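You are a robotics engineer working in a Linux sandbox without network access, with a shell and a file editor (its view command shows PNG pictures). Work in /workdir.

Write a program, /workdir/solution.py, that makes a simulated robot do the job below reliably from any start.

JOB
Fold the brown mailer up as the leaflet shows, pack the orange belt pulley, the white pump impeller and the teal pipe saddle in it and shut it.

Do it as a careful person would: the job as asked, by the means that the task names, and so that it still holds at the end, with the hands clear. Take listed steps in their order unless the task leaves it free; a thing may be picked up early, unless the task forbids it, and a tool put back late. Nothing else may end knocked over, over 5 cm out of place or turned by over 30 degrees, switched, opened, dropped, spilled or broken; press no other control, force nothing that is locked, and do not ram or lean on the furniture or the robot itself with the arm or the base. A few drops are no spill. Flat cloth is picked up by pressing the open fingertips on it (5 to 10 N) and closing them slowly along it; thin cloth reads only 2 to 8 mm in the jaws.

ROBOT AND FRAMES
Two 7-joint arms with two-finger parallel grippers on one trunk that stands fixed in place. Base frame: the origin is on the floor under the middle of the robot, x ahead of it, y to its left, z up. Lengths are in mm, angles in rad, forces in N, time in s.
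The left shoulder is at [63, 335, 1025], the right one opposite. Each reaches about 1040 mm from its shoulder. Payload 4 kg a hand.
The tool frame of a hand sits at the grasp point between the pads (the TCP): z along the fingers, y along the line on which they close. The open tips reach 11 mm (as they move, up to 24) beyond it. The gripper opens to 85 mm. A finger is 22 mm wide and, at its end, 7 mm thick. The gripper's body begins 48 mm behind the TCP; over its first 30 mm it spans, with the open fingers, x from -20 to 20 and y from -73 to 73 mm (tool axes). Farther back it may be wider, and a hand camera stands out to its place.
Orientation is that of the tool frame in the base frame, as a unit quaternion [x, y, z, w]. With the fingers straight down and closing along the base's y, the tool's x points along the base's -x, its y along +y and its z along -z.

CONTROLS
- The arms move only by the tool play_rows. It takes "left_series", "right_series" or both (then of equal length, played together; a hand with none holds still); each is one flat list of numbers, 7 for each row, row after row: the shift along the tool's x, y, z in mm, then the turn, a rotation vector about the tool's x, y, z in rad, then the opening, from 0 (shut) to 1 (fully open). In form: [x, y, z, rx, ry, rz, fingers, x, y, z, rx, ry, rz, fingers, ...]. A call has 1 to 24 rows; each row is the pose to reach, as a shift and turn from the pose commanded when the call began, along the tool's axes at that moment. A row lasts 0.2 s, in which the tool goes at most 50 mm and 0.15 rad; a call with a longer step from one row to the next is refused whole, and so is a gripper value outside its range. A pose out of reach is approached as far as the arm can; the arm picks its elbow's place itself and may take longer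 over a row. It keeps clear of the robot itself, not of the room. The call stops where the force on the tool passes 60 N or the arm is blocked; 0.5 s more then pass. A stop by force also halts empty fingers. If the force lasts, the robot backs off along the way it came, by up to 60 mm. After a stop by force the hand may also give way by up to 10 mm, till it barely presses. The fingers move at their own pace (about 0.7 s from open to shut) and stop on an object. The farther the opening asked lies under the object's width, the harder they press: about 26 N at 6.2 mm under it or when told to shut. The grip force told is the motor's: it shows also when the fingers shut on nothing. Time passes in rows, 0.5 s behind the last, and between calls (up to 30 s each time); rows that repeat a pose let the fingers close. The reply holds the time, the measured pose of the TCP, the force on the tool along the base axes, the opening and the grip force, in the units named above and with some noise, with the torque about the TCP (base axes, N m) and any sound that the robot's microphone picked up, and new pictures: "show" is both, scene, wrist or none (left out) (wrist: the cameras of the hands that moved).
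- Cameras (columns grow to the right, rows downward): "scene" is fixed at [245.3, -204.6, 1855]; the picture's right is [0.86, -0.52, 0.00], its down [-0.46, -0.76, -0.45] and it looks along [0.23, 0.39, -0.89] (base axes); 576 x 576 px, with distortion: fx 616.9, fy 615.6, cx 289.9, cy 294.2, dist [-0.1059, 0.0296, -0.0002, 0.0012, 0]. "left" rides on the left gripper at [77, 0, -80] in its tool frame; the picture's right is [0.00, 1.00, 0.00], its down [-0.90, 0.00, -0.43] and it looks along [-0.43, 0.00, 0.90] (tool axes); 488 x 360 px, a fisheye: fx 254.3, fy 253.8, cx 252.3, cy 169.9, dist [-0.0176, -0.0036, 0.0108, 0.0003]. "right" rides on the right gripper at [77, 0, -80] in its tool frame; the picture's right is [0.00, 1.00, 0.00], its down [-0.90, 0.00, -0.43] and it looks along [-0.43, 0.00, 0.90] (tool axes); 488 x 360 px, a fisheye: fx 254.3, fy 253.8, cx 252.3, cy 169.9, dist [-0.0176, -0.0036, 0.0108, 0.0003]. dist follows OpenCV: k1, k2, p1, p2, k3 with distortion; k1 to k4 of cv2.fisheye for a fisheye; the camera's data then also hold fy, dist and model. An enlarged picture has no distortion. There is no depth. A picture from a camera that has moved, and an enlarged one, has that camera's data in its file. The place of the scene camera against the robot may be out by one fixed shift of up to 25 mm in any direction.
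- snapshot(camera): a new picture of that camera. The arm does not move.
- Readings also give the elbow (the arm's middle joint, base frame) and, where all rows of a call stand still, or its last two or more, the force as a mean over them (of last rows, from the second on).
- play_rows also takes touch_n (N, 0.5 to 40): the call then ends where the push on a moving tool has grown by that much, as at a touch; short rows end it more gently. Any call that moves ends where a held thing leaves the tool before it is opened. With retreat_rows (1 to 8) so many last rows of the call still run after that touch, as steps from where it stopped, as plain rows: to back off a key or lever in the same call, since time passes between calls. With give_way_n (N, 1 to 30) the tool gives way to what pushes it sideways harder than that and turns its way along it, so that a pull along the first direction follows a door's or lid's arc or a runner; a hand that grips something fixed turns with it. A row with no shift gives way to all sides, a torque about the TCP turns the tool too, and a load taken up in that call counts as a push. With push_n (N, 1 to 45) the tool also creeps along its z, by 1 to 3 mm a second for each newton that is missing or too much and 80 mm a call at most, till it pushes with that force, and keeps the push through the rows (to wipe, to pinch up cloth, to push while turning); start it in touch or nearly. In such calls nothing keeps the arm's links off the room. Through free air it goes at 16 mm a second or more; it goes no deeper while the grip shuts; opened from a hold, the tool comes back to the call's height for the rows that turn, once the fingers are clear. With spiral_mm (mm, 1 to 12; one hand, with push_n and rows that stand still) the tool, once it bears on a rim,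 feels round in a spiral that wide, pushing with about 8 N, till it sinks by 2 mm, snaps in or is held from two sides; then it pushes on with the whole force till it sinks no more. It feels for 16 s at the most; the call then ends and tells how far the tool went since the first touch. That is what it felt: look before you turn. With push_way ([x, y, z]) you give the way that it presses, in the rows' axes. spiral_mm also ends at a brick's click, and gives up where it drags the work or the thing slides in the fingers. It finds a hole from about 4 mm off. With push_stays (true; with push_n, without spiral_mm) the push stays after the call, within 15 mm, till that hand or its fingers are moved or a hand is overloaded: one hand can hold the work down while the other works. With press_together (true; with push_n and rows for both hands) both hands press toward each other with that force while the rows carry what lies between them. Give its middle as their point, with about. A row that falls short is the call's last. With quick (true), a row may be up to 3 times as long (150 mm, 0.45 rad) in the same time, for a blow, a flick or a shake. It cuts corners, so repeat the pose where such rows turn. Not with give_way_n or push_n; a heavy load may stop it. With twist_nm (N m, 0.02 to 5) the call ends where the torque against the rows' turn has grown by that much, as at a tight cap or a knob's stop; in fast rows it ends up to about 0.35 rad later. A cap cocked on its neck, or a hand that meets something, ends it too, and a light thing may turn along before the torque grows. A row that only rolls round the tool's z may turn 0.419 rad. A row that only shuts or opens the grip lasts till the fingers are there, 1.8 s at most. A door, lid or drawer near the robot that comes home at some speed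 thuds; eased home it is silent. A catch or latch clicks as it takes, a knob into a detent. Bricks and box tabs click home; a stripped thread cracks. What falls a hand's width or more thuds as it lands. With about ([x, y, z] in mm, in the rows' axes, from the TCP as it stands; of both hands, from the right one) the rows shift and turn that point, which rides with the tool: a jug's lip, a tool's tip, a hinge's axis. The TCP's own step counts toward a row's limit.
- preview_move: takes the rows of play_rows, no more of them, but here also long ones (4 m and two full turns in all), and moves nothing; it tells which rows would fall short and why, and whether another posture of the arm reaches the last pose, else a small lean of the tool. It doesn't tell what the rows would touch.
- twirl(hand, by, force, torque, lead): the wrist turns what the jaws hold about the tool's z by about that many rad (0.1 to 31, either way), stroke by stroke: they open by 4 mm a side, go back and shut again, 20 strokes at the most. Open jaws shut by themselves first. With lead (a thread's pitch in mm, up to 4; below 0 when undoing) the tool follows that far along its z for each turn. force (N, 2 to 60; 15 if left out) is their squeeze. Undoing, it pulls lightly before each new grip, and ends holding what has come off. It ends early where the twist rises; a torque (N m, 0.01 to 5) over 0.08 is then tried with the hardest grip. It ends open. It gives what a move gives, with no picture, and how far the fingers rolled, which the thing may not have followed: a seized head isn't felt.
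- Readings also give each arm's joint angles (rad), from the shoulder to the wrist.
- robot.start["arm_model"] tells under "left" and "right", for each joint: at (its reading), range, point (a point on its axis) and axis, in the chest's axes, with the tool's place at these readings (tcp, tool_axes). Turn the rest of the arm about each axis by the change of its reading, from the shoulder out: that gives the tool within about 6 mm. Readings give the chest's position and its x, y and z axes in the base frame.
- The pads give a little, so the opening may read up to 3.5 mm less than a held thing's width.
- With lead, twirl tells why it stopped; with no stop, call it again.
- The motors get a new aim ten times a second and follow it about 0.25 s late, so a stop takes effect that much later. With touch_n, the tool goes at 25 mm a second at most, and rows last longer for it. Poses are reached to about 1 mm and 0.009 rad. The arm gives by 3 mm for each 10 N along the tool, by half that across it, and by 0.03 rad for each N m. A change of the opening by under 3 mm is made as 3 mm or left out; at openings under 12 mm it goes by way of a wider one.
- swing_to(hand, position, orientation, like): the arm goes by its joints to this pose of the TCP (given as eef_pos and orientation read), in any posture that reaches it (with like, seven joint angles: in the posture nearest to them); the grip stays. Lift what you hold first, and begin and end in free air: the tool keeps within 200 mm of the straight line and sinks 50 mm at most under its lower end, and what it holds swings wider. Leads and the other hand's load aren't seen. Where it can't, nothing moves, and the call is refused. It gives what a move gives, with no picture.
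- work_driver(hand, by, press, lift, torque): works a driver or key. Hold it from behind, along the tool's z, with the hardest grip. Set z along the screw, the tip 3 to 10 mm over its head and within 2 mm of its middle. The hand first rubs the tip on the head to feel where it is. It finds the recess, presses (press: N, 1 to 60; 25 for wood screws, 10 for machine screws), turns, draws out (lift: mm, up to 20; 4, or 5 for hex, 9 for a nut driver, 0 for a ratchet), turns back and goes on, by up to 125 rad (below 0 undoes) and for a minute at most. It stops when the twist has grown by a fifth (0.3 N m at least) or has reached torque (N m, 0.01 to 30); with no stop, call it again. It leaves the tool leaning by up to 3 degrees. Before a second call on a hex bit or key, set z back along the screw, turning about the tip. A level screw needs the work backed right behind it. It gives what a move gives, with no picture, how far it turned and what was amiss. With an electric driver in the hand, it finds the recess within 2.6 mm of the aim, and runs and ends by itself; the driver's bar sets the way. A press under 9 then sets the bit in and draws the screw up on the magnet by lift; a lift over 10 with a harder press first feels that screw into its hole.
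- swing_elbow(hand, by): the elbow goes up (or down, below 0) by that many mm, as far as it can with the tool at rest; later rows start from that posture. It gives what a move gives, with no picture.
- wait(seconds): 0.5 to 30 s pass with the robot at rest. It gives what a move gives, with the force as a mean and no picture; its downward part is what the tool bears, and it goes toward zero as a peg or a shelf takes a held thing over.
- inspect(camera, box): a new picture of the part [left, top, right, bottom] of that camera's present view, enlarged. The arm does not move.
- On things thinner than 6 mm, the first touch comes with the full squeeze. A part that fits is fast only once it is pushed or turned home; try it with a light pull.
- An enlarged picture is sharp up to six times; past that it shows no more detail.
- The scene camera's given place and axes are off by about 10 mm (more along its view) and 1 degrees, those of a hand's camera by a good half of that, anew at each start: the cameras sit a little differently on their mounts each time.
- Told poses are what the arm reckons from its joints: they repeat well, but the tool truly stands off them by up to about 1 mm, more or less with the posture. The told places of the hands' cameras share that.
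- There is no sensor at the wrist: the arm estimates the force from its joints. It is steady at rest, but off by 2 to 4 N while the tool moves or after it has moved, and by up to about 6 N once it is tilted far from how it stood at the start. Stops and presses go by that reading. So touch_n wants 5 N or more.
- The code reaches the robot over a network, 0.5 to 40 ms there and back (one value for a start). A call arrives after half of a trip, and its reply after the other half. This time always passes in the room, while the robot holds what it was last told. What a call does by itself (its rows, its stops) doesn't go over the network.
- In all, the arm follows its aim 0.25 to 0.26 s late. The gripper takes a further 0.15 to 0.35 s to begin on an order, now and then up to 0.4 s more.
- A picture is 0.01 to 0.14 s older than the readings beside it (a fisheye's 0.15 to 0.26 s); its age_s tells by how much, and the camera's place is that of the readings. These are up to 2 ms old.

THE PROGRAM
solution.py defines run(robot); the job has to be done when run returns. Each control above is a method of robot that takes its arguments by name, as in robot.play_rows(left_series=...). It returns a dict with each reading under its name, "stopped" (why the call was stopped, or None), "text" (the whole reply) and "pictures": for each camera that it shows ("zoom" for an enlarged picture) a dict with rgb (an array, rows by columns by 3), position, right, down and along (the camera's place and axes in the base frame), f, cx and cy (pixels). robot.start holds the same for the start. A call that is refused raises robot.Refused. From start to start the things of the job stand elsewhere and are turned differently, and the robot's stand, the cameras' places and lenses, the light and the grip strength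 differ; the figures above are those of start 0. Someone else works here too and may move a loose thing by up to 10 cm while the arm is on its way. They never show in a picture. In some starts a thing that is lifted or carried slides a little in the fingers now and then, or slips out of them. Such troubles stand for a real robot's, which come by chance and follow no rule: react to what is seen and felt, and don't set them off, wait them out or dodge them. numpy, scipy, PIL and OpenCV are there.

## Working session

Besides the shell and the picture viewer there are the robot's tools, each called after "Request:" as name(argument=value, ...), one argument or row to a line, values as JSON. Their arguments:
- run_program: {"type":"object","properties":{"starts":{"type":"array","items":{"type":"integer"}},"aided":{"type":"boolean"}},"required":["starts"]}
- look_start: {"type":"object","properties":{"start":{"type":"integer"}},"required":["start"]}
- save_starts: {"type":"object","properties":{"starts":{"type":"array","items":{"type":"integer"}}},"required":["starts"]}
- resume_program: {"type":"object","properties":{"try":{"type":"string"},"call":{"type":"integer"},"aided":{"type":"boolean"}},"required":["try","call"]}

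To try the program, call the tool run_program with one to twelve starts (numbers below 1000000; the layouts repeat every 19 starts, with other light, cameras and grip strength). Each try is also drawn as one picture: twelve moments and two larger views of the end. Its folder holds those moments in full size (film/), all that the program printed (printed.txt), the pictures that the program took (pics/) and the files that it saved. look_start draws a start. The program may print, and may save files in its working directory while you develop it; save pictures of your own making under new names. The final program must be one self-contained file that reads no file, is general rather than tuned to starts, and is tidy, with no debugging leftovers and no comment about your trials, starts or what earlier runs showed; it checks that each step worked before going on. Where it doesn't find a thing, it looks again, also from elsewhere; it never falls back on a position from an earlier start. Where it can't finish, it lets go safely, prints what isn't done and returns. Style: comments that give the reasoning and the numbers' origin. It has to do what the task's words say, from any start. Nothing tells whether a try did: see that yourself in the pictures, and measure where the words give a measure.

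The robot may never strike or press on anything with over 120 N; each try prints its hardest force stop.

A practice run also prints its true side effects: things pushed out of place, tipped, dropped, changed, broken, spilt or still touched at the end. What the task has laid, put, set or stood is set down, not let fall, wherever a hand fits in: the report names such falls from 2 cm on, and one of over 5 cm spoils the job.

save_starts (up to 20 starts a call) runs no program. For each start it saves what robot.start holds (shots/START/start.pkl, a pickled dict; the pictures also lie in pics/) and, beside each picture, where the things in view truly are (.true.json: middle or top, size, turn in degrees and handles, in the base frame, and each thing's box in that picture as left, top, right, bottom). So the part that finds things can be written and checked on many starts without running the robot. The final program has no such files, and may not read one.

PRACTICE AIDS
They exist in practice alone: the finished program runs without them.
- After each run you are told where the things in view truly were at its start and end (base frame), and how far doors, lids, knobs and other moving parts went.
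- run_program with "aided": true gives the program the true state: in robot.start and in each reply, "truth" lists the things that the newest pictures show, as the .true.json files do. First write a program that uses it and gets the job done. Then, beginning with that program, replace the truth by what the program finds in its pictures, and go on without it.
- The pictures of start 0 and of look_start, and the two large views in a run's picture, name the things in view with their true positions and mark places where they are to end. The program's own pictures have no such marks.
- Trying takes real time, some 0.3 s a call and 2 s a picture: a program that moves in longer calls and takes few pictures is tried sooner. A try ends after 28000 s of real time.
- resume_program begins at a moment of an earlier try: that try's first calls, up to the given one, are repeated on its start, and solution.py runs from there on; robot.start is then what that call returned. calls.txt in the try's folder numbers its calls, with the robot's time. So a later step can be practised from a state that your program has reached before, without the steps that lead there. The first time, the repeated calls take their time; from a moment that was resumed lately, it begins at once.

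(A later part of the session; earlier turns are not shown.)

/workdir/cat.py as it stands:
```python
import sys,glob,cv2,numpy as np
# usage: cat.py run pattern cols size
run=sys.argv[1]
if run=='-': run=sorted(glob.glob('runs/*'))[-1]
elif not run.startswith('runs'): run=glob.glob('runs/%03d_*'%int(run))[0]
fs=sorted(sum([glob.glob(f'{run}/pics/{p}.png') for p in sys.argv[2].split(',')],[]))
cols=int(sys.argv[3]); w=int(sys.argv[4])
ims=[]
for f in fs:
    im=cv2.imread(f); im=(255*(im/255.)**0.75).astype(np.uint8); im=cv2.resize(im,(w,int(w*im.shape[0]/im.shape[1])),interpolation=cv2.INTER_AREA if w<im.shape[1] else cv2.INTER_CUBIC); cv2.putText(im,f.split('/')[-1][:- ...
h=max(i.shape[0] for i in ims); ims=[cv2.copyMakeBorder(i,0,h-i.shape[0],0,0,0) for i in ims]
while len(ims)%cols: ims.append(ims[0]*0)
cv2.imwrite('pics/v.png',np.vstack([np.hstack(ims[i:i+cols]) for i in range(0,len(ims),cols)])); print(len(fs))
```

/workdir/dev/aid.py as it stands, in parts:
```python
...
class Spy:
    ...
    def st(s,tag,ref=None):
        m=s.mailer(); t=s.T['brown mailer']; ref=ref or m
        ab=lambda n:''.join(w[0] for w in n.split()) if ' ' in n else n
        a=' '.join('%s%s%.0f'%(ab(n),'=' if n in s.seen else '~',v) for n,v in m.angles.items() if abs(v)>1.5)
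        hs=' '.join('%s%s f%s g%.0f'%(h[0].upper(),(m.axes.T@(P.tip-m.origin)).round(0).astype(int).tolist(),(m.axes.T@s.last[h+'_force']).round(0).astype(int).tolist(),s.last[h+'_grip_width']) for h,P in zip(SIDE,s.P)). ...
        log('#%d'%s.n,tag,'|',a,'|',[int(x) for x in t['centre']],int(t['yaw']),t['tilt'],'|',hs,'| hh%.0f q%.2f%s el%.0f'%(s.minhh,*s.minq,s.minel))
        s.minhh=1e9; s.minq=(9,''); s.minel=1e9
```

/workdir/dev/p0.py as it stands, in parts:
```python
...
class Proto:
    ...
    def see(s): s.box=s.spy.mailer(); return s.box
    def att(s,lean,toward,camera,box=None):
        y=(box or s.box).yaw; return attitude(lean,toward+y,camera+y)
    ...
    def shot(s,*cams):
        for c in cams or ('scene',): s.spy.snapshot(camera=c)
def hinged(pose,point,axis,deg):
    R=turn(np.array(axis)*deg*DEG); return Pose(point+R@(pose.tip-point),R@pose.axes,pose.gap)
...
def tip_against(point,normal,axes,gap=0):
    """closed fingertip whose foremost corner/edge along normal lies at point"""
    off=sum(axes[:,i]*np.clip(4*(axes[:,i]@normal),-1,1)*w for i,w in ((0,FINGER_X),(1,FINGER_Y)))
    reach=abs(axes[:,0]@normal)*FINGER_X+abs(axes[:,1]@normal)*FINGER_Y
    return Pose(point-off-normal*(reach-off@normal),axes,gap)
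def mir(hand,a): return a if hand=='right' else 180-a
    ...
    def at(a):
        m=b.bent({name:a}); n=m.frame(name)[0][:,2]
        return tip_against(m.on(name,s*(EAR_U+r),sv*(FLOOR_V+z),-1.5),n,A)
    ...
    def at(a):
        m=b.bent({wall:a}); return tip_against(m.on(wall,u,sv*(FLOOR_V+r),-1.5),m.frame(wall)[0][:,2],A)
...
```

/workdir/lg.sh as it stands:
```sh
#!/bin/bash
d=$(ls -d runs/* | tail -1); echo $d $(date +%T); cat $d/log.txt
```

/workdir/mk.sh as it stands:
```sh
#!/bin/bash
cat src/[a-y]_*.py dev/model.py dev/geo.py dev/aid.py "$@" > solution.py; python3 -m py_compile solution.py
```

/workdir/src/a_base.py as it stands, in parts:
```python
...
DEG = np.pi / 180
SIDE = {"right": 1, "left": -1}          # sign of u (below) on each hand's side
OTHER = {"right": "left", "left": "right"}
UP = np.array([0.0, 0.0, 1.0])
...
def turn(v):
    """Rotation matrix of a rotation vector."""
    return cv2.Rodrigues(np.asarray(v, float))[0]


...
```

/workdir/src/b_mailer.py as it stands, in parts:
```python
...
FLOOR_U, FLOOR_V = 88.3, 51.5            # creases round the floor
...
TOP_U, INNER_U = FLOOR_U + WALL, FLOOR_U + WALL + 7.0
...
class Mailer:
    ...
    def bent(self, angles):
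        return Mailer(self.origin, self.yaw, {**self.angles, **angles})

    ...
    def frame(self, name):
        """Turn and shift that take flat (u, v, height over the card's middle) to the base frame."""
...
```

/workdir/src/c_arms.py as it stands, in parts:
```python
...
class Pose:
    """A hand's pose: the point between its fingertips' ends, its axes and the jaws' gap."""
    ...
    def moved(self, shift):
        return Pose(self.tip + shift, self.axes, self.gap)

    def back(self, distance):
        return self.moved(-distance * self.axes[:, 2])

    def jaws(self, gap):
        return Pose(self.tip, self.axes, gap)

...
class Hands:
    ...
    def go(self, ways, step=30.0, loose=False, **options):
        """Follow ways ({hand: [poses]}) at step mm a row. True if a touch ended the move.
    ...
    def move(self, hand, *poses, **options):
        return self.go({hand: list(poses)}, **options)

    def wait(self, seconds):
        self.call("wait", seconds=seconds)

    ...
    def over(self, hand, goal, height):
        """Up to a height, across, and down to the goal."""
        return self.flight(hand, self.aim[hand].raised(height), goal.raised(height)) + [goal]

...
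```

View /workdir/pics/v.png

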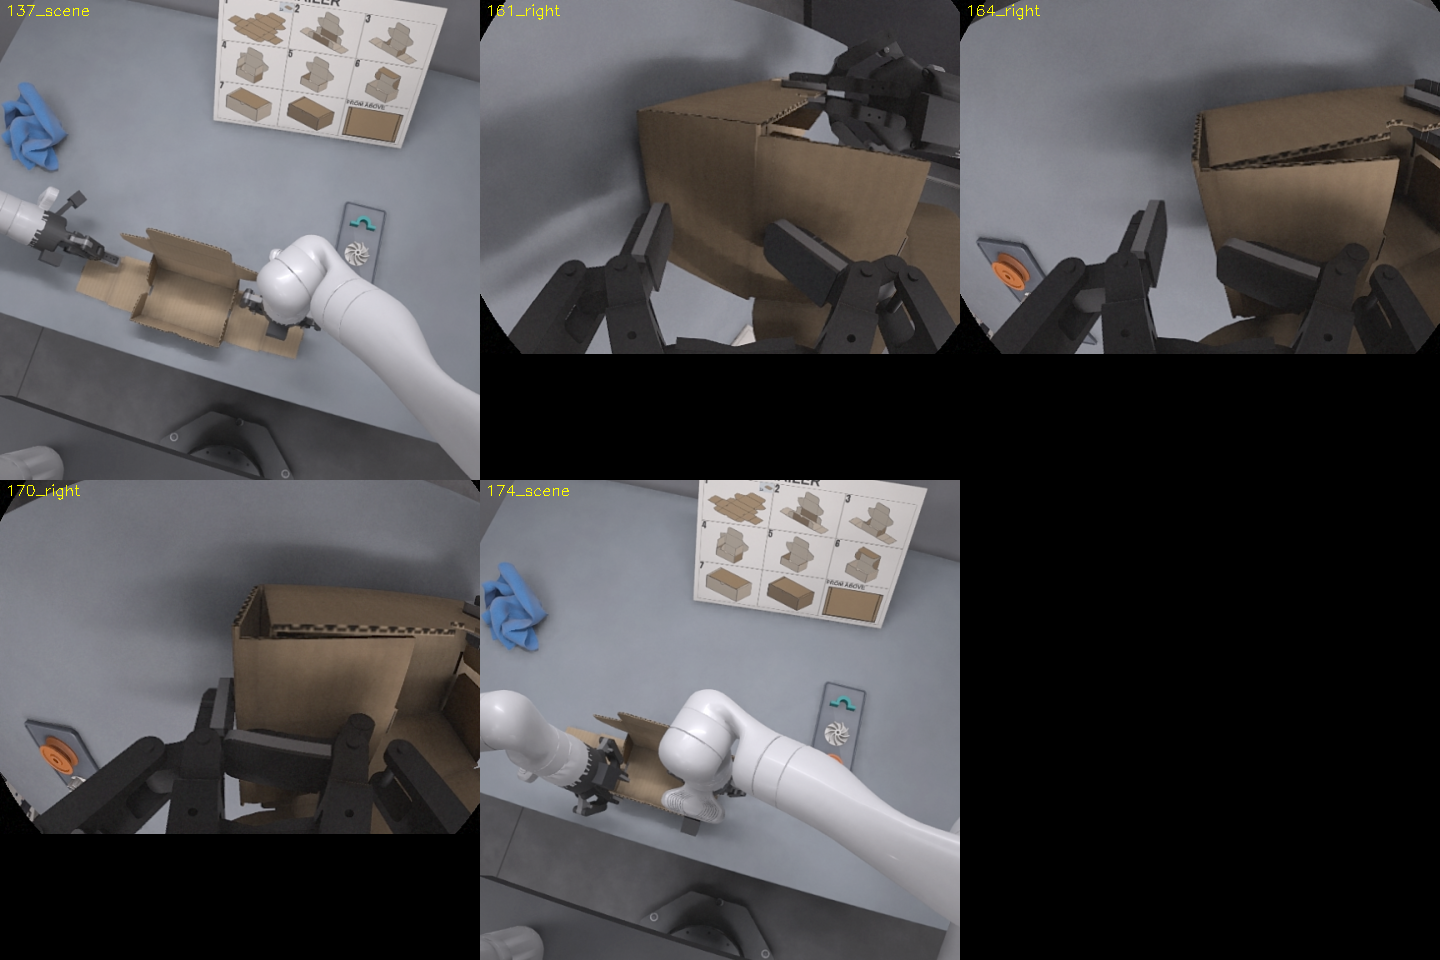

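```bash
cd /workdir
cat >> dev/p0.py <<'EOF'
def side3(p,hand,grip,shots=False):
    h=p.h; s=SIDE[hand]; o=OTHER[hand]; b=p.see(); k=dict(loose=True)
    roll=lambda a:hinged(grip,b.at(-s*FLOOR_U,0,1.5),-s*b.axes[:,1],a)
    def A(lean): return turn(b.axes[:,0]*np.interp(lean,[0,55],[12,0])*DEG)@p.att(lean,mir(hand,0),-90)
    def P(u,z,lean,gap):
        m=b.axes@np.array([-s*np.cos(lean*DEG),0,np.sin(lean*DEG)])
        return Pose(b.at(s*u,0,z)+m*gap/2,A(lean),gap)
    def on(ro,rt,ri,r,lean):
        m=b.bent({f'{hand} outer':ro,f'{hand} top':rt,f'{hand} inner':ri}); n=f'{hand} inner'
        return tip_against(m.on(n,s*(INNER_U+r),0,-1.5),m.frame(n)[0][:,2],A(lean))
    h.go({o:[roll(12)],hand:h.over(hand,P(262,12,55,0),850)},step=40); p.st('lifted')
    h.move(hand,P(212,12,55,0),step=15); p.st('under')
    h.go({o:[roll(6),roll(0).moved(-UP*1)],hand:[P(210,35,55,0),on(20,12,10,50,55)]},step=8); p.st('down')
    for q in ((35,15,12,49,55),(50,19,15,48,55),(70,24,19,46,55),(90,30,24,45,55),(90,50,40,44,40),(90,65,52,44,25),(90,80,62,44,15)):
        h.move(hand,on(*q),step=10); p.st(str(q))
    h.wait(3)
    if shots: p.shot(hand)
    h.move(hand,*[on(*q) for q in ((90,65,52,44,25),(90,50,40,44,40),(85,40,30,44,55),(65,36,28,44,55))],step=15); p.st('back')
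    h.move(hand,P(160,100,55,0),P(185,75,55,70),P(160,25,55,70),step=20); p.st('away')
    if shots: p.shot(hand)
    h.move(hand,P(125,32,55,70),step=10,**k); p.st('touch')
    h.move(hand,P(105,40,55,70),P(91,45,50,70),step=8,**k); p.st('up')
    if shots: p.shot(hand)
    h.move(hand,P(91,42,25,64),step=6,**k); p.st('25')
    h.move(hand,P(91,38,0,56),step=6,**k); p.st('0')
    if shots: p.shot(hand)
    h.move(hand,P(91,30,0,48),*[P(90.5,z,0,g) for g,z in ((42,28),(36,26),(30,25),(30,25))],step=6,**k); p.st('g30')
    h.move(hand,*[P(90,z,0,g) for g,z in ((26,24),(22,23),(18,22),(18,22))],step=6,**k); p.st('g18')
    h.move(hand,*[P(90,22,0,g) for g in (14,14,14)],step=6,**k); p.st('g14')
    q=P(90,22,0,10).jaws(0); h.move(hand,q,q,q,q,**k); p.st('shut')
    if shots: p.shot(hand)
    h.move(hand,q.jaws(30),q.jaws(30),q.jaws(30),q.jaws(30).back(80),**k); p.st('open')
    h.move(o,grip.jaws(30),grip.jaws(30),grip.jaws(30),grip.jaws(30).back(60),**k); p.st('free')
EOF
cat > dev/e18.py <<'EOF'
def run(robot):
    p=Proto(robot,113,{'right':0,'left':0}); h=p.h
    side3(p,'right',h.aim['left'],True)
    p.shot()
EOF
./mk.sh dev/p0.py dev/e18.py; grep -n "^11[0-6] " runs/040_start15/calls.txt
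```

```text
110:110 322.1 s play_rows
111:111 324.0 s play_rows
112:112 325.9 s play_rows
113:113 331.3 s play_rows
114:114 332.7 s play_rows
115:115 335.2 s play_rows
116:116 336.6 s play_rows
```

Request:
resume_program(
  try="runs/040_start15",
  call=113,
  aided=true,
)

```text
start 15: the program ran to its end; ended at 374 s after 29 calls; force stops 0; side effects: none; picture: runs/041_start15/film.png
truly, at the start (base frame, mm): brown mailer middle [479.0, 160.0, 741.0], turned -87.0 degrees; orange belt pulley middle [561.0, -141.0, 752.0], turned -89.0 degrees; brown mailer inside top [483.0, 160.0, 743.0], turned -87.0 degrees; white pump impeller middle [631.0, -139.0, 752.0], turned -89.0 degrees; teal pipe saddle middle [701.0, -137.0, 752.0], turned -89.0 degrees; brown mailer left outer wall middle [472.0, 282.0, 741.0], turned to -0.0 degrees (shut 90.0, open 0.0); brown mailer left back ear middle [556.0, 272.0, 741.0], turned to 0.0 degrees (shut 90.0, open 0.0); brown mailer back wall middle [564.0, 165.0, 741.0], turned to -0.0 degrees (shut 90.0, open 0.0); brown mailer left wall top middle [469.0, 320.0, 741.0], turned to -0.0 degrees (shut 90.0, open 0.0); brown mailer left front ear middle [389.0, 262.0, 741.0], turned to -0.0 degrees (shut 90.0, open 0.0); brown mailer front wall middle [394.0, 155.0, 741.0], turned to 0.0 degrees (shut 90.0, open 0.0); grey order tray middle [631.0, -139.0, 744.0], turned -89.0 degrees; brown mailer left inner wall middle [467.0, 356.0, 741.0], turned to -0.0 degrees (shut 90.0, open 0.0); brown mailer right inner wall middle [491.0, -36.0, 741.0], turned to -0.0 degrees (shut 90.0, open 0.0); brown mailer left lid wing middle [642.0, 272.0, 741.0], turned to 0.0 degrees (shut 90.0, open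 0.0); brown mailer lid middle [648.0, 170.0, 741.0], turned to -0.0 degrees (shut 90.0, open 0.0)
truly, at the end (base frame, mm): brown mailer middle [445.0, 161.0, 741.0], turned -91.0 degrees; orange belt pulley middle [561.0, -141.0, 752.0], turned -89.0 degrees; brown mailer inside top [449.0, 161.0, 743.0], turned -91.0 degrees; white pump impeller middle [631.0, -139.0, 752.0], turned -89.0 degrees; teal pipe saddle middle [701.0, -137.0, 752.0], turned -89.0 degrees; brown mailer right inner wall middle [442.0, 24.0, 801.0], turned to 59.6 degrees (shut 90.0, open 0.0); brown mailer left front ear middle [412.0, 245.0, 777.0], turned to 93.0 degrees (shut 90.0, open 0.0); brown mailer right front ear middle [409.0, 76.0, 777.0], turned to 88.9 degrees (shut 90.0, open 0.0); brown mailer right lid wing middle [508.0, 65.0, 858.0], turned to 47.1 degrees (shut 90.0, open 0.0); brown mailer right back ear middle [483.0, 74.0, 779.0], turned to 88.9 degrees (shut 90.0, open 0.0); brown mailer front wall middle [388.0, 162.0, 775.0], turned to 81.3 degrees (shut 90.0, open 0.0); brown mailer right outer wall middle [442.0, 41.0, 754.0], turned to 21.8 degrees (shut 90.0, open 0.0); brown mailer right wall top middle [442.0, 8.0, 770.0], turned to 40.7 degrees (shut 90.0, open 0.0); brown mailer left back ear middle [486.0, 244.0, 779.0], turned to 91.7 degrees (shut 90.0, open 0.0); brown mailer lid middle [528.0, 159.0, 855.0], turned to 5.9 degrees (shut 90.0, open 0.0); brown mailer left outer wall middle [447.0, 283.0, 742.0], turned to 0.5 degrees (shut 90.0, open 0.0)
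truly, parts that move: brown mailer left outer wall turns from 90 (shut) to 0 (open) degrees: -0 at the start, -0 to 10 on the way, 0.5 at the end; brown mailer left back ear turns from 90 (shut) to 0 (open) degrees: 0 at the start, -35.8 to 158.1 on the way, 91.7 at the end; brown mailer back wall turns from 90 (shut) to 0 (open) degrees: -0 at the start, -0 to 92.7 on the way, 71.8 at the end; brown mailer left wall top turns from 90 (shut) to 0 (open) degrees: -0 at the start, -0.6 to -0 on the way, -0.2 at the end; brown mailer left front ear turns from 90 (shut) to 0 (open) degrees: -0 at the start, -1.2 to 160.9 on the way, 93 at the end; brown mailer front wall turns from 90 (shut) to 0 (open) degrees: 0 at the start, 0 to 89.8 on the way, 81.3 at the end; brown mailer left inner wall turns from 90 (shut) to 0 (open) degrees: -0 at the start, -0 to 0.7 on the way, 0.5 at the end; brown mailer right inner wall turns from 90 (shut) to 0 (open) degrees: -0 at the start, -0.1 to 101.7 on the way, 59.6 at the end
```

```bash
cd /workdir && ./lg.sh | cut -c1-300;  python3 cat.py - '*' 3 480
```

```text
runs/041_start15 03:30:51
#114 lifted | front=90 back=92 lid=8 rfe=91 rbe~90 lfe=93 lbe=92 lo=10 | [445, 163, 757] -91 10 | R[265,-1,11] f[-1,-1,-3] g0 L[-48,-52,47] f[0,0,0] g3 | hh279 q0.33l4 el1021
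#115 under | front=90 back=92 lid=8 rfe~91 rbe~90 lfe=93 lbe=92 lo=10 | [445, 163, 757] -91 10 | R[216,0,12] f[1,1,-2] g0 L[-48,-52,47] f[1,0,0] g3 | hh258 q0.33l4 el1054
#116 down | front=90 back=92 lid=8 rfe~91 rbe~90 ro=25 rt=8 ri=7 lfe=93 lbe=92 | [445, 160, 741] -91 0 | R[201,0,56] f[-1,-1,-3] g0 L[-42,-52,39] f[-2,0,3] g3 | hh234 q0.32l4 el1092
#117 (35, 15, 12, 49, 55) | front=90 back=92 lid=8 rfe~91 rbe~90 ro=41 rt=8 ri=7 lfe=93 lbe=92 | [445, 160, 741] -91 0 | R[177,0,83] f[0,-1,-3] g0 L[-42,-52,39] f[-2,0,4] g3 | hh214 q0.32l4 el1123
#118 (50, 19, 15, 48, 55) | front=90 back=92 lid~8 rfe=91 rbe=90 ro=59 rt=6 ri=6 lfe=93 lbe=92 | [445, 160, 742] -91 0 | R[146,0,103] f[1,0,-3] g0 L[-42,-52,39] f[0,-1,4] g3 | hh185 q0.32l4 el1152
#119 (70, 24, 19, 46, 55) | front=90 back=65 lid~8 rfe=91 rbe=90 rw=71 ro=81 rt=5 ri=4 lfe=93 lbe=92 | [446, 163, 741] -90 0 | R[102,-3,112] f[2,-2,-3] g0 L[-42,-52,38] f[-4,0,1] g3 | hh143 q0.32l4 el1181
#120 (90, 30, 24, 45, 55) | front=90 back~65 lid=6 rfe=91 rbe=90 rw=47 ro=90 rt=35 ri=12 lfe=93 lbe=92 | [446, 162, 741] -90 0 | R[48,-2,109] f[1,1,-1] g0 L[-42,-52,38] f[-3,1,1] g3 | hh92 q0.32l4 el1200
#121 (90, 50, 40, 44, 40) | front=90 back=70 lid=6 rfe=91 rbe=90 rw=47 ro=90 rt=60 ri=24 lfe=93 lbe=92 | [446, 161, 741] -91 0 | R[36,2,81] f[-1,-3,1] g0 L[-41,-53,38] f[-2,2,3] g3 | hh77 q0.32l4 el1266
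#122 (90, 65, 52, 44, 25) | front=90 back=70 lid=6 rfe=91 rbe=90 rw=47 ro=90 rt=62 ri=54 lfe=93 lbe=92 | [445, 161, 741] -91 0 | R[38,4,58] f[0,-1,0] g0 L[-40,-52,38] f[1,2,3] g3 | hh59 q0.32l4 el1297
#123 (90, 80, 62, 44, 15) | front=90 back=70 lid~6 rfe=91 rbe=88 rw=47 ro=88 rt=66 ri=79 lfe=93 lbe=92 | [445, 160, 741] -91 0 | R[47,4,40] f[-1,-1,1] g0 L[-41,-52,38] f[0,1,3] g3 | hh63 q0.32l4 el1299
#126 back | front=90 back=70 lid~6 rfe=91 rbe=85 rw=47 ro=40 rt=40 ri=50 lfe=93 lbe=92 | [445, 160, 741] -91 0 | R[89,0,107] f[-2,-1,-1] g0 L[-41,-52,38] f[0,1,2] g3 | hh62 q0.32l4 el1183
#127 away | front=90 back=70 lid~6 rfe=91 rbe=85 rw=47 rt=19 ri=56 lfe=93 lbe=92 | [445, 161, 741] -91 0 | R[144,0,58] f[2,2,5] g75 L[-41,-52,38] f[-1,0,3] g3 | hh160 q0.32l4 el1137
#129 touch | front=90 back=71 lid~6 rfe=91 rbe=85 rw=47 ro=10 rt=55 ri=67 lfe=93 lbe=92 | [445, 161, 741] -91 0 | R[108,0,62] f[1,-1,-2] g74 L[-41,-52,38] f[0,1,2] g3 | hh126 q0.32l4 el1163
#130 up | front=90 back=71 lid~6 rfe=94 rbe=91 rw=47 ro=21 rt=72 ri=80 lfe=93 lbe=92 | [445, 161, 741] -91 0 | R[71,0,72] f[2,-2,-1] g71 L[-41,-52,38] f[0,1,2] g3 | hh90 q0.32l4 el1216
#132 25 | front=90 back=71 lid~6 rfe=92 rbe=90 rw=47 ro=16 rt=70 ri=83 lfe=93 lbe=92 | [445, 161, 741] -91 0 | R[64,0,56] f[-1,-1,0] g65 L[-41,-52,38] f[0,1,3] g3 | hh74 q0.32l4 el1308
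#133 0 | front=90 back=71 lid~6 rfe=92 rbe=90 rw=47 ro=17 rt=70 ri=87 lfe=93 lbe=92 | [445, 161, 741] -91 0 | R[65,0,38] f[-2,-1,1] g55 L[-41,-52,38] f[0,1,3] g3 | hh45 q0.32l4 el1293
#135 g30 | front=90 back=71 lid~6 rfe=92 rbe=90 rw=47 ro=12 rt=72 ri=96 lfe=93 lbe=92 | [445, 161, 741] -91 0 | R[77,0,26] f[-2,-1,1] g30 L[-40,-52,38] f[1,1,2] g3 | hh55 q0.32l4 el1295
#136 g18 | front=90 back=71 lid~6 rfe=92 rbe=90 rw=47 ro=12 rt=72 ri=99 lfe=93 lbe=92 | [445, 161, 741] -91 0 | R[83,0,23] f[0,-2,2] g18 L[-40,-52,38] f[1,1,2] g3 | hh60 q0.32l4 el1297
#137 g14 | front=90 back=71 lid~6 rfe=92 rbe=90 rw=47 ro=12 rt=72 ri=100 lfe=93 lbe=92 | [445, 161, 741] -91 0 | R[85,0,23] f[-2,-3,1] g14 L[-40,-52,38] f[1,1,2] g3 | hh62 q0.32l4 el1298
#138 shut | front=90 back=72 lid~6 rfe=89 rbe=89 rw=47 ro=11 rt=70 ri=102 lfe=93 lbe=92 | [445, 160, 741] -91 0 | R[85,0,22] f[-3,-3,1] g3 L[-41,-52,38] f[2,1,2] g3 | hh64 q0.32l4 el1298
#140 open | front=90 back=72 lid~6 rfe=89 rbe=89 rw=47 ro=22 rt=41 ri=60 lfe=93 lbe=92 | [445, 160, 741] -91 0 | R[85,-17,101] f[-2,-3,-2] g30 L[-41,-52,38] f[3,1,3] g3 | hh43 q0.32l4 el1337
#141 free | front=81 back~72 lid=6 rfe=89 rbe=89 rw=47 ro=22 rt=41 ri=60 lfe=93 lbe=92 | [445, 161, 741] -91 0 | R[86,-17,101] f[-2,-3,-2] g30 L[-59,-52,96] f[1,0,-2] g30 | hh77 q0.38l4 el1337
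6
```

```bash
cd /workdir
python3 - <<'EOF'
s=open('dev/p0.py').read()
a=s.index("    h.move(hand,*[on(*q) for q in ((90,65,52,44,25)")
b=s.index("    h.move(hand,*[P(90,z,0,g) for g,z in ((26,24)")
s=s[:a]+'''    h.move(hand,*[on(*q) for q in ((90,65,52,44,25),(90,50,40,44,40),(75,40,35,44,55))],P(130,125,55,0),step=15); p.st('back')
    def Q(ro,r,gap,off=2.7):
        return P(FLOOR_U+r*np.cos(ro*DEG)+off*np.sin(ro*DEG),1.5+r*np.sin(ro*DEG)-off*np.cos(ro*DEG),min(55,90-ro),gap)
    h.move(hand,P(185,125,55,0),Q(28,120,64),step=20); p.st('away')
    if shots: p.shot(hand)
    h.move(hand,Q(28,54,64),step=10,**k); p.st('touch')
    h.move(hand,*[Q(a,52,64) for a in (40,50,60)],step=8,**k); p.st('60')
    if shots: p.shot(hand)
    h.move(hand,*[Q(a,r,60) for a,r in ((70,50),(80,48),(90,46))],step=8,**k); p.st('90')
    if shots: p.shot(hand)
    h.move(hand,*[Q(90,z,g) for g,z in ((52,38),(44,31),(36,26),(30,24),(30,24))],step=6,**k); p.st('g30')
'''+s[b:]
open('dev/p0.py','w').write(s)
EOF
sed -i 's/robot,113/robot,108/' dev/e18.py; ./mk.sh dev/p0.py dev/e18.py
```

```text
(no output)
```

Request:
resume_program(
  try="runs/040_start15",
  call=108,
  aided=true,
)

```text
start 15: the program ran to its end; ended at 357 s after 29 calls; force stops 0; side effects: none; picture: runs/042_start15/film.png
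truly, at the start (base frame, mm): brown mailer middle [479.0, 160.0, 741.0], turned -87.0 degrees; orange belt pulley middle [561.0, -141.0, 752.0], turned -89.0 degrees; brown mailer inside top [483.0, 160.0, 743.0], turned -87.0 degrees; white pump impeller middle [631.0, -139.0, 752.0], turned -89.0 degrees; teal pipe saddle middle [701.0, -137.0, 752.0], turned -89.0 degrees; brown mailer left outer wall middle [472.0, 282.0, 741.0], turned to -0.0 degrees (shut 90.0, open 0.0); brown mailer left back ear middle [556.0, 272.0, 741.0], turned to 0.0 degrees (shut 90.0, open 0.0); brown mailer back wall middle [564.0, 165.0, 741.0], turned to -0.0 degrees (shut 90.0, open 0.0); brown mailer left wall top middle [469.0, 320.0, 741.0], turned to -0.0 degrees (shut 90.0, open 0.0); brown mailer left front ear middle [389.0, 262.0, 741.0], turned to -0.0 degrees (shut 90.0, open 0.0); brown mailer front wall middle [394.0, 155.0, 741.0], turned to 0.0 degrees (shut 90.0, open 0.0); grey order tray middle [631.0, -139.0, 744.0], turned -89.0 degrees; brown mailer left inner wall middle [467.0, 356.0, 741.0], turned to -0.0 degrees (shut 90.0, open 0.0); brown mailer right inner wall middle [491.0, -36.0, 741.0], turned to -0.0 degrees (shut 90.0, open 0.0); brown mailer left lid wing middle [642.0, 272.0, 741.0], turned to 0.0 degrees (shut 90.0, open 0.0); brown mailer lid middle [648.0, 170.0, 741.0], turned to -0.0 degrees (shut 90.0, open 0.0)
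truly, at the end (base frame, mm): brown mailer middle [445.0, 159.0, 741.0], turned -91.0 degrees; orange belt pulley middle [561.0, -141.0, 752.0], turned -89.0 degrees; brown mailer inside top [449.0, 159.0, 743.0], turned -91.0 degrees; white pump impeller middle [631.0, -139.0, 752.0], turned -89.0 degrees; teal pipe saddle middle [701.0, -137.0, 752.0], turned -89.0 degrees; brown mailer right inner wall middle [443.0, 56.0, 818.0], turned to 60.7 degrees (shut 90.0, open 0.0); brown mailer right lid wing middle [495.0, 56.0, 859.0], turned to 0.1 degrees (shut 90.0, open 0.0); brown mailer right wall top middle [442.0, 28.0, 797.0], turned to 37.1 degrees (shut 90.0, open 0.0); brown mailer left front ear middle [413.0, 244.0, 777.0], turned to 93.0 degrees (shut 90.0, open 0.0); brown mailer right front ear middle [409.0, 75.0, 777.0], turned to 88.8 degrees (shut 90.0, open 0.0); brown mailer right outer wall middle [443.0, 49.0, 768.0], turned to 50.4 degrees (shut 90.0, open 0.0); brown mailer front wall middle [389.0, 161.0, 775.0], turned to 81.3 degrees (shut 90.0, open 0.0); brown mailer left lid wing middle [500.0, 260.0, 859.0], turned to 0.1 degrees (shut 90.0, open 0.0); brown mailer lid middle [498.0, 158.0, 859.0], turned to 7.4 degrees (shut 90.0, open 0.0); brown mailer left back ear middle [478.0, 243.0, 775.0], turned to 91.7 degrees (shut 90.0, open 0.0); brown mailer tuck flap middle [492.0, 158.0, 939.0], turned to -0.1 degrees (shut 90.0, open 0.0)
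truly, parts that move: brown mailer left outer wall turns from 90 (shut) to 0 (open) degrees: -0 at the start, -0 to 10.1 on the way, 0.5 at the end; brown mailer left back ear turns from 90 (shut) to 0 (open) degrees: 0 at the start, -35.8 to 158.1 on the way, 91.7 at the end; brown mailer back wall turns from 90 (shut) to 0 (open) degrees: -0 at the start, -0 to 90.3 on the way, 86.7 at the end; brown mailer left wall top turns from 90 (shut) to 0 (open) degrees: -0 at the start, -0.6 to -0 on the way, -0 at the end; brown mailer left front ear turns from 90 (shut) to 0 (open) degrees: -0 at the start, -1.2 to 160.9 on the way, 93 at the end; brown mailer front wall turns from 90 (shut) to 0 (open) degrees: 0 at the start, 0 to 90.2 on the way, 81.3 at the end; brown mailer left inner wall turns from 90 (shut) to 0 (open) degrees: -0 at the start, -0 to 0.7 on the way, 0.5 at the end; brown mailer right inner wall turns from 90 (shut) to 0 (open) degrees: -0 at the start, -0.1 to 111.5 on the way, 60.7 at the end
```

```bash
cd /workdir && ./lg.sh | cut -c1-300;  python3 cat.py - '*' 3 480
```

```text
runs/042_start15 03:35:04
#109 lifted | front=90 back=83 lid=8 rfe=91 rbe~90 lfe=93 lbe=92 lo=10 | [445, 162, 757] -91 10 | R[264,0,12] f[-1,0,-2] g0 L[-48,-52,47] f[1,-1,0] g3 | hh281 q0.33l4 el1032
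#110 under | front=90 back=83 lid=8 rfe~91 rbe~90 lfe=93 lbe=92 lo=10 | [445, 162, 757] -91 10 | R[215,1,12] f[-1,-1,-1] g0 L[-48,-52,47] f[1,-1,0] g3 | hh258 q0.33l4 el1062
#111 down | front=90 back=83 lid=8 rfe~91 rbe~90 ro=25 rt=8 ri=7 lfe=93 lbe=92 | [445, 160, 742] -91 0 | R[201,0,55] f[0,-1,-3] g0 L[-42,-52,39] f[-2,0,5] g3 | hh234 q0.33l4 el1099
#112 (35, 15, 12, 49, 55) | front=90 back=83 lid~8 rfe=91 rbe=90 ro=41 rt=8 ri=7 lfe=93 lbe=92 | [445, 160, 742] -91 0 | R[177,0,83] f[-1,-1,-3] g0 L[-42,-52,39] f[-2,0,5] g3 | hh215 q0.33l4 el1130
#113 (50, 19, 15, 48, 55) | front=90 back=83 lid~8 rfe=91 rbe=90 ro=59 rt=7 ri=6 lfe=93 lbe=92 | [445, 160, 741] -91 0 | R[145,1,103] f[-1,-1,-2] g0 L[-42,-52,39] f[-2,1,5] g3 | hh184 q0.33l4 el1157
#114 (70, 24, 19, 46, 55) | front=90 back=83 lid~8 rfe=91 rbe=90 ro=83 rt=6 ri=5 lfe=93 lbe=92 | [445, 160, 741] -91 0 | R[98,0,111] f[0,-2,-1] g0 L[-42,-52,39] f[-2,0,5] g3 | hh140 q0.33l4 el1183
#115 (90, 30, 24, 45, 55) | front=90 back~83 lid=8 rfe=91 rbe=90 ro=90 rt=37 ri=12 lfe=93 lbe=92 | [446, 160, 742] -90 0 | R[47,-2,109] f[0,0,0] g0 L[-43,-52,39] f[-1,1,5] g3 | hh92 q0.33l4 el1200
#116 (90, 50, 40, 44, 40) | front=90 back=83 lid=8 rfe=91 rbe=90 ro=90 rt=72 ri=11 lfe=93 lbe=92 | [446, 160, 741] -90 0 | R[34,1,81] f[-1,-3,-4] g0 L[-43,-52,39] f[0,1,4] g3 | hh76 q0.33l4 el1272
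#117 (90, 65, 52, 44, 25) | front=90 back=83 lid=8 rfe=91 rbe=90 ro=89 rt=90 ri=21 lfe=93 lbe=92 | [445, 160, 741] -91 0 | R[36,4,59] f[-2,0,1] g0 L[-42,-52,39] f[0,1,5] g3 | hh58 q0.32l4 el1305
#118 (90, 80, 62, 44, 15) | front=90 back=83 lid=8 rfe=91 rbe=89 ro=88 rt=90 ri=51 lfe=93 lbe=92 | [445, 160, 741] -91 0 | R[47,4,41] f[-3,-1,1] g0 L[-42,-52,39] f[0,1,5] g3 | hh62 q0.33l4 el1308
#121 back | front=90 back=83 lid~8 rfe=91 rbe=87 ro=49 rt=52 ri=27 lfe=93 lbe=92 | [445, 160, 741] -91 0 | R[131,-1,126] f[0,0,-5] g0 L[-42,-52,39] f[0,0,4] g3 | hh62 q0.33l4 el1177
#122 away | front=90 back=83 lid~8 rfe=91 rbe=87 ro=49 rt=52 ri=27 lfe=93 lbe=92 | [445, 160, 741] -91 0 | R[178,0,82] f[0,-2,0] g64 L[-42,-52,39] f[0,1,5] g3 | hh199 q0.33l4 el1126
#124 touch | front=90 back=83 lid~8 rfe=91 rbe=87 ro=53 rt=65 ri=30 lfe=93 lbe=92 | [445, 160, 741] -91 0 | R[120,0,51] f[-1,1,-2] g65 L[-42,-52,39] f[0,1,4] g3 | hh140 q0.33l4 el1142
#125 60 | front=90 back=83 lid~8 rfe=91 rbe=87 ro=70 rt=69 ri=33 lfe=93 lbe=92 | [445, 160, 741] -91 0 | R[90,0,62] f[2,1,0] g64 L[-42,-52,39] f[0,1,4] g3 | hh100 q0.33l4 el1309
#127 90 | front=90 back=90 lid=8 rfe=94 rbe=133 ro=90 rt=59 ri=53 lfe=93 lbe=92 | [445, 160, 741] -91 0 | R[60,0,54] f[0,-5,7] g61 L[-42,-52,39] f[0,1,4] g3 | hh40 q0.32l4 el1305
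   #129 stopped in row 7 (right hand): the held thing left the tool; the commanded pose is now the measured one
#130 g30 | front=90 back=87 lid~8 rfe=89 rbe=89 ro=88 rt=59 ri=99 lfe=93 lbe=92 | [445, 160, 742] -91 0 | R[77,1,26] f[-2,-1,1] g30 L[-42,-52,39] f[1,1,0] g3 | hh54 q0.33l4 el1300
#131 g18 | front=90 back=87 lid~8 rfe=89 rbe=89 ro=89 rt=66 ri=104 lfe=93 lbe=92 | [445, 159, 742] -91 0 | R[80,1,22] f[-3,-1,-1] g18 L[-43,-52,39] f[1,0,1] g3 | hh59 q0.33l4 el1301
#132 g14 | front=90 back=87 lid~8 rfe=90 rbe=90 ro=90 rt=67 ri=108 lfe=93 lbe=92 | [445, 159, 742] -91 0 | R[82,1,22] f[-2,-3,-2] g14 L[-43,-52,39] f[2,1,1] g3 | hh62 q0.33l4 el1302
#133 shut | front=90 back=87 lid~8 rfe=90 rbe=90 ro=90 rt=68 ri=112 lfe=93 lbe=92 | [445, 159, 742] -91 0 | R[85,1,22] f[-5,-3,-1] g9 L[-43,-52,39] f[2,1,1] g3 | hh64 q0.33l4 el1302
#135 open | front=90 back~87 lid=7 rfe=89 rbe=88 ro=51 rt=37 ri=61 lfe=93 lbe=92 | [445, 159, 743] -91 1 | R[85,-16,101] f[-1,-1,0] g30 L[-43,-52,39] f[1,1,2] g3 | hh44 q0.33l4 el1342
#136 free | front=81 back~87 lid=7 rfe=89 rbe=88 ro=50 rt=37 ri=61 lfe=93 lbe=92 | [445, 159, 741] -91 0 | R[85,-16,100] f[0,-1,-1] g30 L[-62,-52,97] f[2,3,-2] g30 | hh79 q0.38l4 el1341
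6
```

View /workdir/pics/v.png

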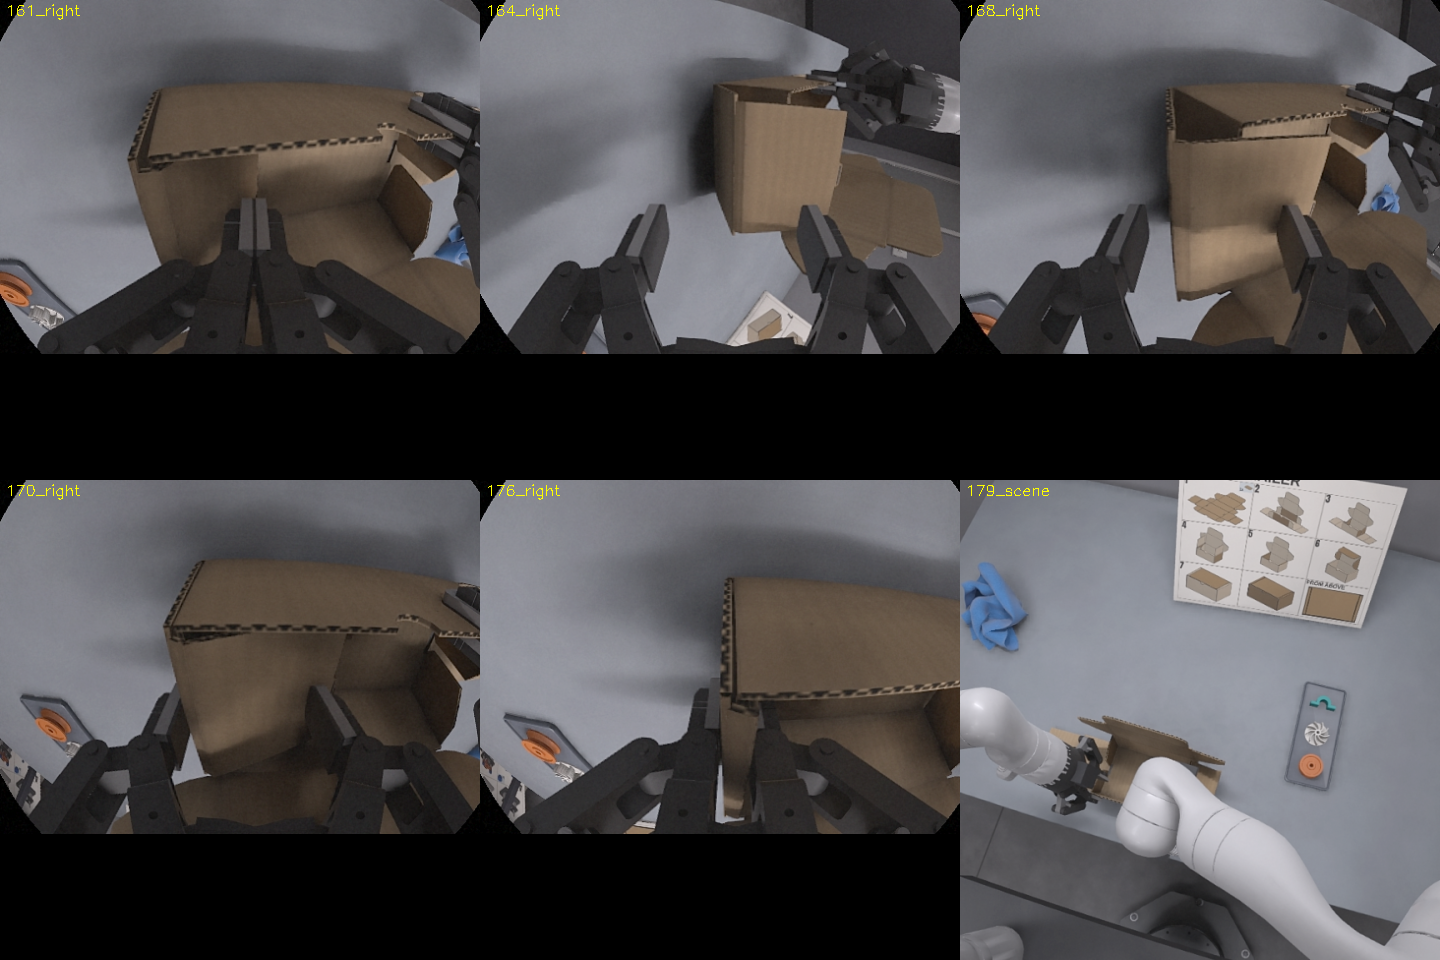

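```bash
cd /workdir && python3 -c "
import json
T=json.load(open('shots/15/pics/000_scene.true.json'))
T=T if isinstance(T,list) else T.get('things',T)
for t in T: print(json.dumps(t)[:420])
"; ls pics
```

```text
{"name": "brown mailer", "centre": [479.0, 160.0, 741.0], "size": [176.0, 103.0, 3.0], "yaw": -87.0, "tilt": 0, "foot_top_z": [740.0, 743.0], "box": [173, 302, 291, 385]}
{"name": "orange belt pulley", "centre": [561.0, -141.0, 752.0], "size": [46.0, 46.0, 16.0], "yaw": -89.0, "tilt": 0, "foot_top_z": [744.0, 760.0], "box": [406, 329, 436, 358]}
{"name": "brown mailer inside", "top": [483.0, 160.0, 743.0], "size": [132.0, 76.0], "yaw": -87.0}
{"name": "white pump impeller", "centre": [631.0, -139.0, 752.0], "size": [48.0, 48.0, 16.0], "yaw": -89.0, "tilt": 0, "foot_top_z": [744.0, 760.0], "box": [413, 290, 442, 319]}
{"name": "teal pipe saddle", "centre": [701.0, -137.0, 752.0], "size": [52.0, 23.0, 16.0], "yaw": -89.0, "tilt": 0, "foot_top_z": [744.0, 760.0], "box": [419, 259, 451, 278]}
{"name": "brown mailer left outer wall", "centre": [472.0, 282.0, 741.0], "moves": "turns", "axis": [1.0, 0.06, 0.0], "pivot": [474.0, 248.0, 741.0], "now": -0.0, "shut_open": [90.0, 0.0], "box": [133, 295, 190, 361]}
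{"name": "brown mailer left back ear", "centre": [556.0, 272.0, 741.0], "handles": [[552.0, 289.0, 741.0]], "moves": "turns", "axis": [1.0, 0.06, 0.0], "pivot": [560.0, 250.0, 741.0], "now": 0.0, "shut_open": [90.0, 0.0], "box": [167, 267, 197, 301]}
{"name": "brown mailer back wall", "centre": [564.0, 165.0, 741.0], "moves": "turns", "axis": [0.06, -1.0, 0.0], "pivot": [530.0, 163.0, 741.0], "now": -0.0, "shut_open": [90.0, 0.0], "box": [191, 271, 299, 324]}
{"name": "brown mailer left wall top", "centre": [469.0, 320.0, 741.0], "moves": "turns", "axis": [1.0, 0.06, 0.0], "pivot": [470.0, 316.0, 741.0], "now": -0.0, "shut_open": [90.0, 0.0], "box": [131, 298, 151, 350]}
{"name": "brown mailer left front ear", "centre": [389.0, 262.0, 741.0], "handles": [[391.0, 279.0, 741.0]], "moves": "turns", "axis": [1.0, 0.06, 0.0], "pivot": [388.0, 240.0, 741.0], "now": -0.0, "shut_open": [90.0, 0.0], "box": [139, 358, 175, 400]}
{"name": "brown mailer front wall", "centre": [394.0, 155.0, 741.0], "moves": "turns", "axis": [-0.06, 1.0, 0.0], "pivot": [428.0, 157.0, 741.0], "now": 0.0, "shut_open": [90.0, 0.0], "box": [163, 361, 275, 425]}
{"name": "grey order tray", "centre": [631.0, -139.0, 744.0], "size": [90.0, 220.0, 8.0], "yaw": -89.0, "tilt": 0, "foot_top_z": [740.0, 748.0], "box": [389, 242, 464, 373]}
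{"name": "brown mailer left inner wall", "centre": [467.0, 356.0, 741.0], "handles": [[466.0, 382.0, 741.0]], "moves": "turns", "axis": [1.0, 0.06, 0.0], "pivot": [469.0, 323.0, 741.0], "now": -0.0, "shut_open": [90.0, 0.0], "box": [95, 289, 147, 349]}
{"name": "brown mailer right inner wall", "centre": [491.0, -36.0, 741.0], "handles": [[492.0, -62.0, 741.0]], "moves": "turns", "axis": [-1.0, -0.06, 0.0], "pivot": [489.0, -3.0, 741.0], "now": -0.0, "shut_open": [90.0, 0.0], "box": [323, 336, 373, 400]}
{"name": "brown mailer left lid wing", "centre": [642.0, 272.0, 741.0], "handles": [[649.0, 298.0, 741.0]], "moves": "turns", "axis": [1.0, 0.06, 0.0], "pivot": [642.0, 247.0, 741.0], "now": 0.0, "shut_open": [90.0, 0.0], "box": [183, 219, 220, 251]}
{"name": "brown mailer lid", "centre": [648.0, 170.0, 741.0], "moves": "turns", "axis": [0.06, -1.0, 0.0], "pivot": [598.0, 167.0, 741.0], "now": -0.0, "shut_open": [90.0, 0.0], "box": [213, 216, 306, 286]}
all_a.png
all_b.png
all_c.png
grip.png
leaf.png
ortho.png
v.png
```

```bash
cd /workdir && cat > dev/e19.py <<'EOF'
def run(robot):
    p=Proto(robot,133,{'right':0,'left':0}); h=p.h; k=dict(loose=True)
    q=h.aim['right']
    for d in (3,6,10,14):
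        h.move('right',q.moved(-UP*d),step=2,**k); p.st('down%d'%d)
    p.shot('right')
    q=q.moved(-UP*10)
    h.move('right',*[q.jaws(16)]*4,**k); p.st('16')
    h.move('right',*[q.jaws(30)]*4,**k); p.st('30')
    p.shot('right')
EOF
./mk.sh dev/p0.py dev/e19.py
```

```text
(no output)
```

Request:
resume_program(
  try="runs/042_start15",
  call=133,
  aided=true,
)

```text
start 15: the program ran to its end; ended at 359 s after 8 calls; force stops 0; side effects: parcel front is still touched; parcel right inner is still touched; picture: runs/043_start15/film.png
truly, at the start (base frame, mm): brown mailer middle [479.0, 160.0, 741.0], turned -87.0 degrees; orange belt pulley middle [561.0, -141.0, 752.0], turned -89.0 degrees; brown mailer inside top [483.0, 160.0, 743.0], turned -87.0 degrees; white pump impeller middle [631.0, -139.0, 752.0], turned -89.0 degrees; teal pipe saddle middle [701.0, -137.0, 752.0], turned -89.0 degrees; brown mailer left outer wall middle [472.0, 282.0, 741.0], turned to -0.0 degrees (shut 90.0, open 0.0); brown mailer left back ear middle [556.0, 272.0, 741.0], turned to 0.0 degrees (shut 90.0, open 0.0); brown mailer back wall middle [564.0, 165.0, 741.0], turned to -0.0 degrees (shut 90.0, open 0.0); brown mailer left wall top middle [469.0, 320.0, 741.0], turned to -0.0 degrees (shut 90.0, open 0.0); brown mailer left front ear middle [389.0, 262.0, 741.0], turned to -0.0 degrees (shut 90.0, open 0.0); brown mailer front wall middle [394.0, 155.0, 741.0], turned to 0.0 degrees (shut 90.0, open 0.0); grey order tray middle [631.0, -139.0, 744.0], turned -89.0 degrees; brown mailer left inner wall middle [467.0, 356.0, 741.0], turned to -0.0 degrees (shut 90.0, open 0.0); brown mailer right inner wall middle [491.0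, -36.0, 741.0], turned to -0.0 degrees (shut 90.0, open 0.0); brown mailer left lid wing middle [642.0, 272.0, 741.0], turned to 0.0 degrees (shut 90.0, open 0.0); brown mailer lid middle [648.0, 170.0, 741.0], turned to -0.0 degrees (shut 90.0, open 0.0)
truly, at the end (base frame, mm): brown mailer middle [445.0, 160.0, 742.0], turned -91.0 degrees; orange belt pulley middle [561.0, -141.0, 752.0], turned -89.0 degrees; white pump impeller middle [631.0, -139.0, 752.0], turned -89.0 degrees; teal pipe saddle middle [701.0, -137.0, 752.0], turned -89.0 degrees; brown mailer right outer wall middle [443.0, 71.0, 776.0], turned to 89.4 degrees (shut 90.0, open 0.0); brown mailer right inner wall middle [443.0, 83.0, 780.0], turned to 103.0 degrees (shut 90.0, open 0.0); brown mailer right front ear middle [414.0, 75.0, 774.0], turned to 89.4 degrees (shut 90.0, open 0.0); brown mailer right back ear middle [474.0, 74.0, 775.0], turned to 89.5 degrees (shut 90.0, open 0.0); brown mailer right wall top middle [443.0, 74.0, 811.0], turned to 67.5 degrees (shut 90.0, open 0.0); brown mailer left front ear middle [418.0, 244.0, 774.0], turned to 93.0 degrees (shut 90.0, open 0.0); brown mailer front wall middle [393.0, 161.0, 775.0], turned to 89.7 degrees (shut 90.0, open 0.0); brown mailer left back ear middle [477.0, 243.0, 775.0], turned to 91.7 degrees (shut 90.0, open 0.0); brown mailer right lid wing middle [494.0, 57.0, 859.0], turned to 0.1 degrees (shut 90.0, open 0.0); brown mailer back wall middle [498.0, 158.0, 776.0], turned to 86.7 degrees (shut 90.0, open 0.0); brown mailer left outer wall middle [447.0, 282.0, 742.0], turned to 0.5 degrees (shut 90.0, open 0.0); brown mailer lid middle [497.0, 159.0, 859.0], turned to 7.5 degrees (shut 90.0, open 0.0)
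truly, parts that move: brown mailer left outer wall turns from 90 (shut) to 0 (open) degrees: -0 at the start, -0 to 10.1 on the way, 0.5 at the end; brown mailer left back ear turns from 90 (shut) to 0 (open) degrees: 0 at the start, 0 to 91.8 on the way, 91.7 at the end; brown mailer back wall turns from 90 (shut) to 0 (open) degrees: -0 at the start, -0 to 90.3 on the way, 86.7 at the end; brown mailer left wall top turns from 90 (shut) to 0 (open) degrees: -0 at the start, -0.6 to -0 on the way, -0 at the end; brown mailer left front ear turns from 90 (shut) to 0 (open) degrees: -0 at the start, -0 to 93.1 on the way, 93 at the end; brown mailer front wall turns from 90 (shut) to 0 (open) degrees: 0 at the start, 0 to 90.2 on the way, 89.7 at the end; brown mailer left inner wall turns from 90 (shut) to 0 (open) degrees: -0 at the start, -0 to 0.5 on the way, 0.5 at the end; brown mailer right inner wall turns from 90 (shut) to 0 (open) degrees: -0 at the start, -0.1 to 111.5 on the way, 103 at the end
```

```bash
cd /workdir && ./lg.sh | cut -c1-300
```

```text
runs/043_start15 03:37:33
#134 down3 | front=90 back=87 rfe=90 rbe=90 ro=90 rt=68 ri=112 lfe=93 lbe=92 | [445, 159, 742] -91 0 | R[84,1,22] f[-4,-3,2] g9 L[-43,-52,39] f[2,1,1] g3 | hh64 q0.33l4 el1302
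#135 down6 | front=90 back=87 rfe=90 rbe=90 ro=90 rt=69 ri=112 lfe=93 lbe=92 | [445, 160, 742] -91 0 | R[85,1,22] f[-2,-5,7] g9 L[-42,-52,39] f[2,1,0] g3 | hh64 q0.33l4 el1302
#136 down10 | front=90 back=87 rfe=90 rbe=90 ro=90 rt=69 ri=111 lfe=93 lbe=92 | [445, 160, 742] -91 0 | R[85,1,22] f[0,-6,15] g9 L[-42,-52,39] f[1,1,0] g3 | hh64 q0.33l4 el1302
#137 down14 | front=90 back=87 rfe=90 rbe=90 ro=90 rt=69 ri=111 lfe=93 lbe=92 | [445, 160, 742] -91 0 | R[85,1,21] f[2,-7,20] g9 L[-42,-52,39] f[1,1,0] g3 | hh63 q0.33l4 el1302
#139 16 | front=90 back=87 rfe=90 rbe=90 ro=90 rt=69 ri=109 lfe=93 lbe=92 | [445, 160, 742] -91 0 | R[86,2,12] f[1,-1,-2] g16 L[-42,-52,39] f[1,1,1] g3 | hh61 q0.33l4 el1298
#140 30 | front=90 back=87 rfe=89 rbe=90 ro=89 rt=68 ri=103 lfe=93 lbe=92 | [445, 160, 742] -91 0 | R[86,1,12] f[1,-1,-1] g30 L[-42,-52,39] f[1,1,0] g3 | hh60 q0.33l4 el1298
```

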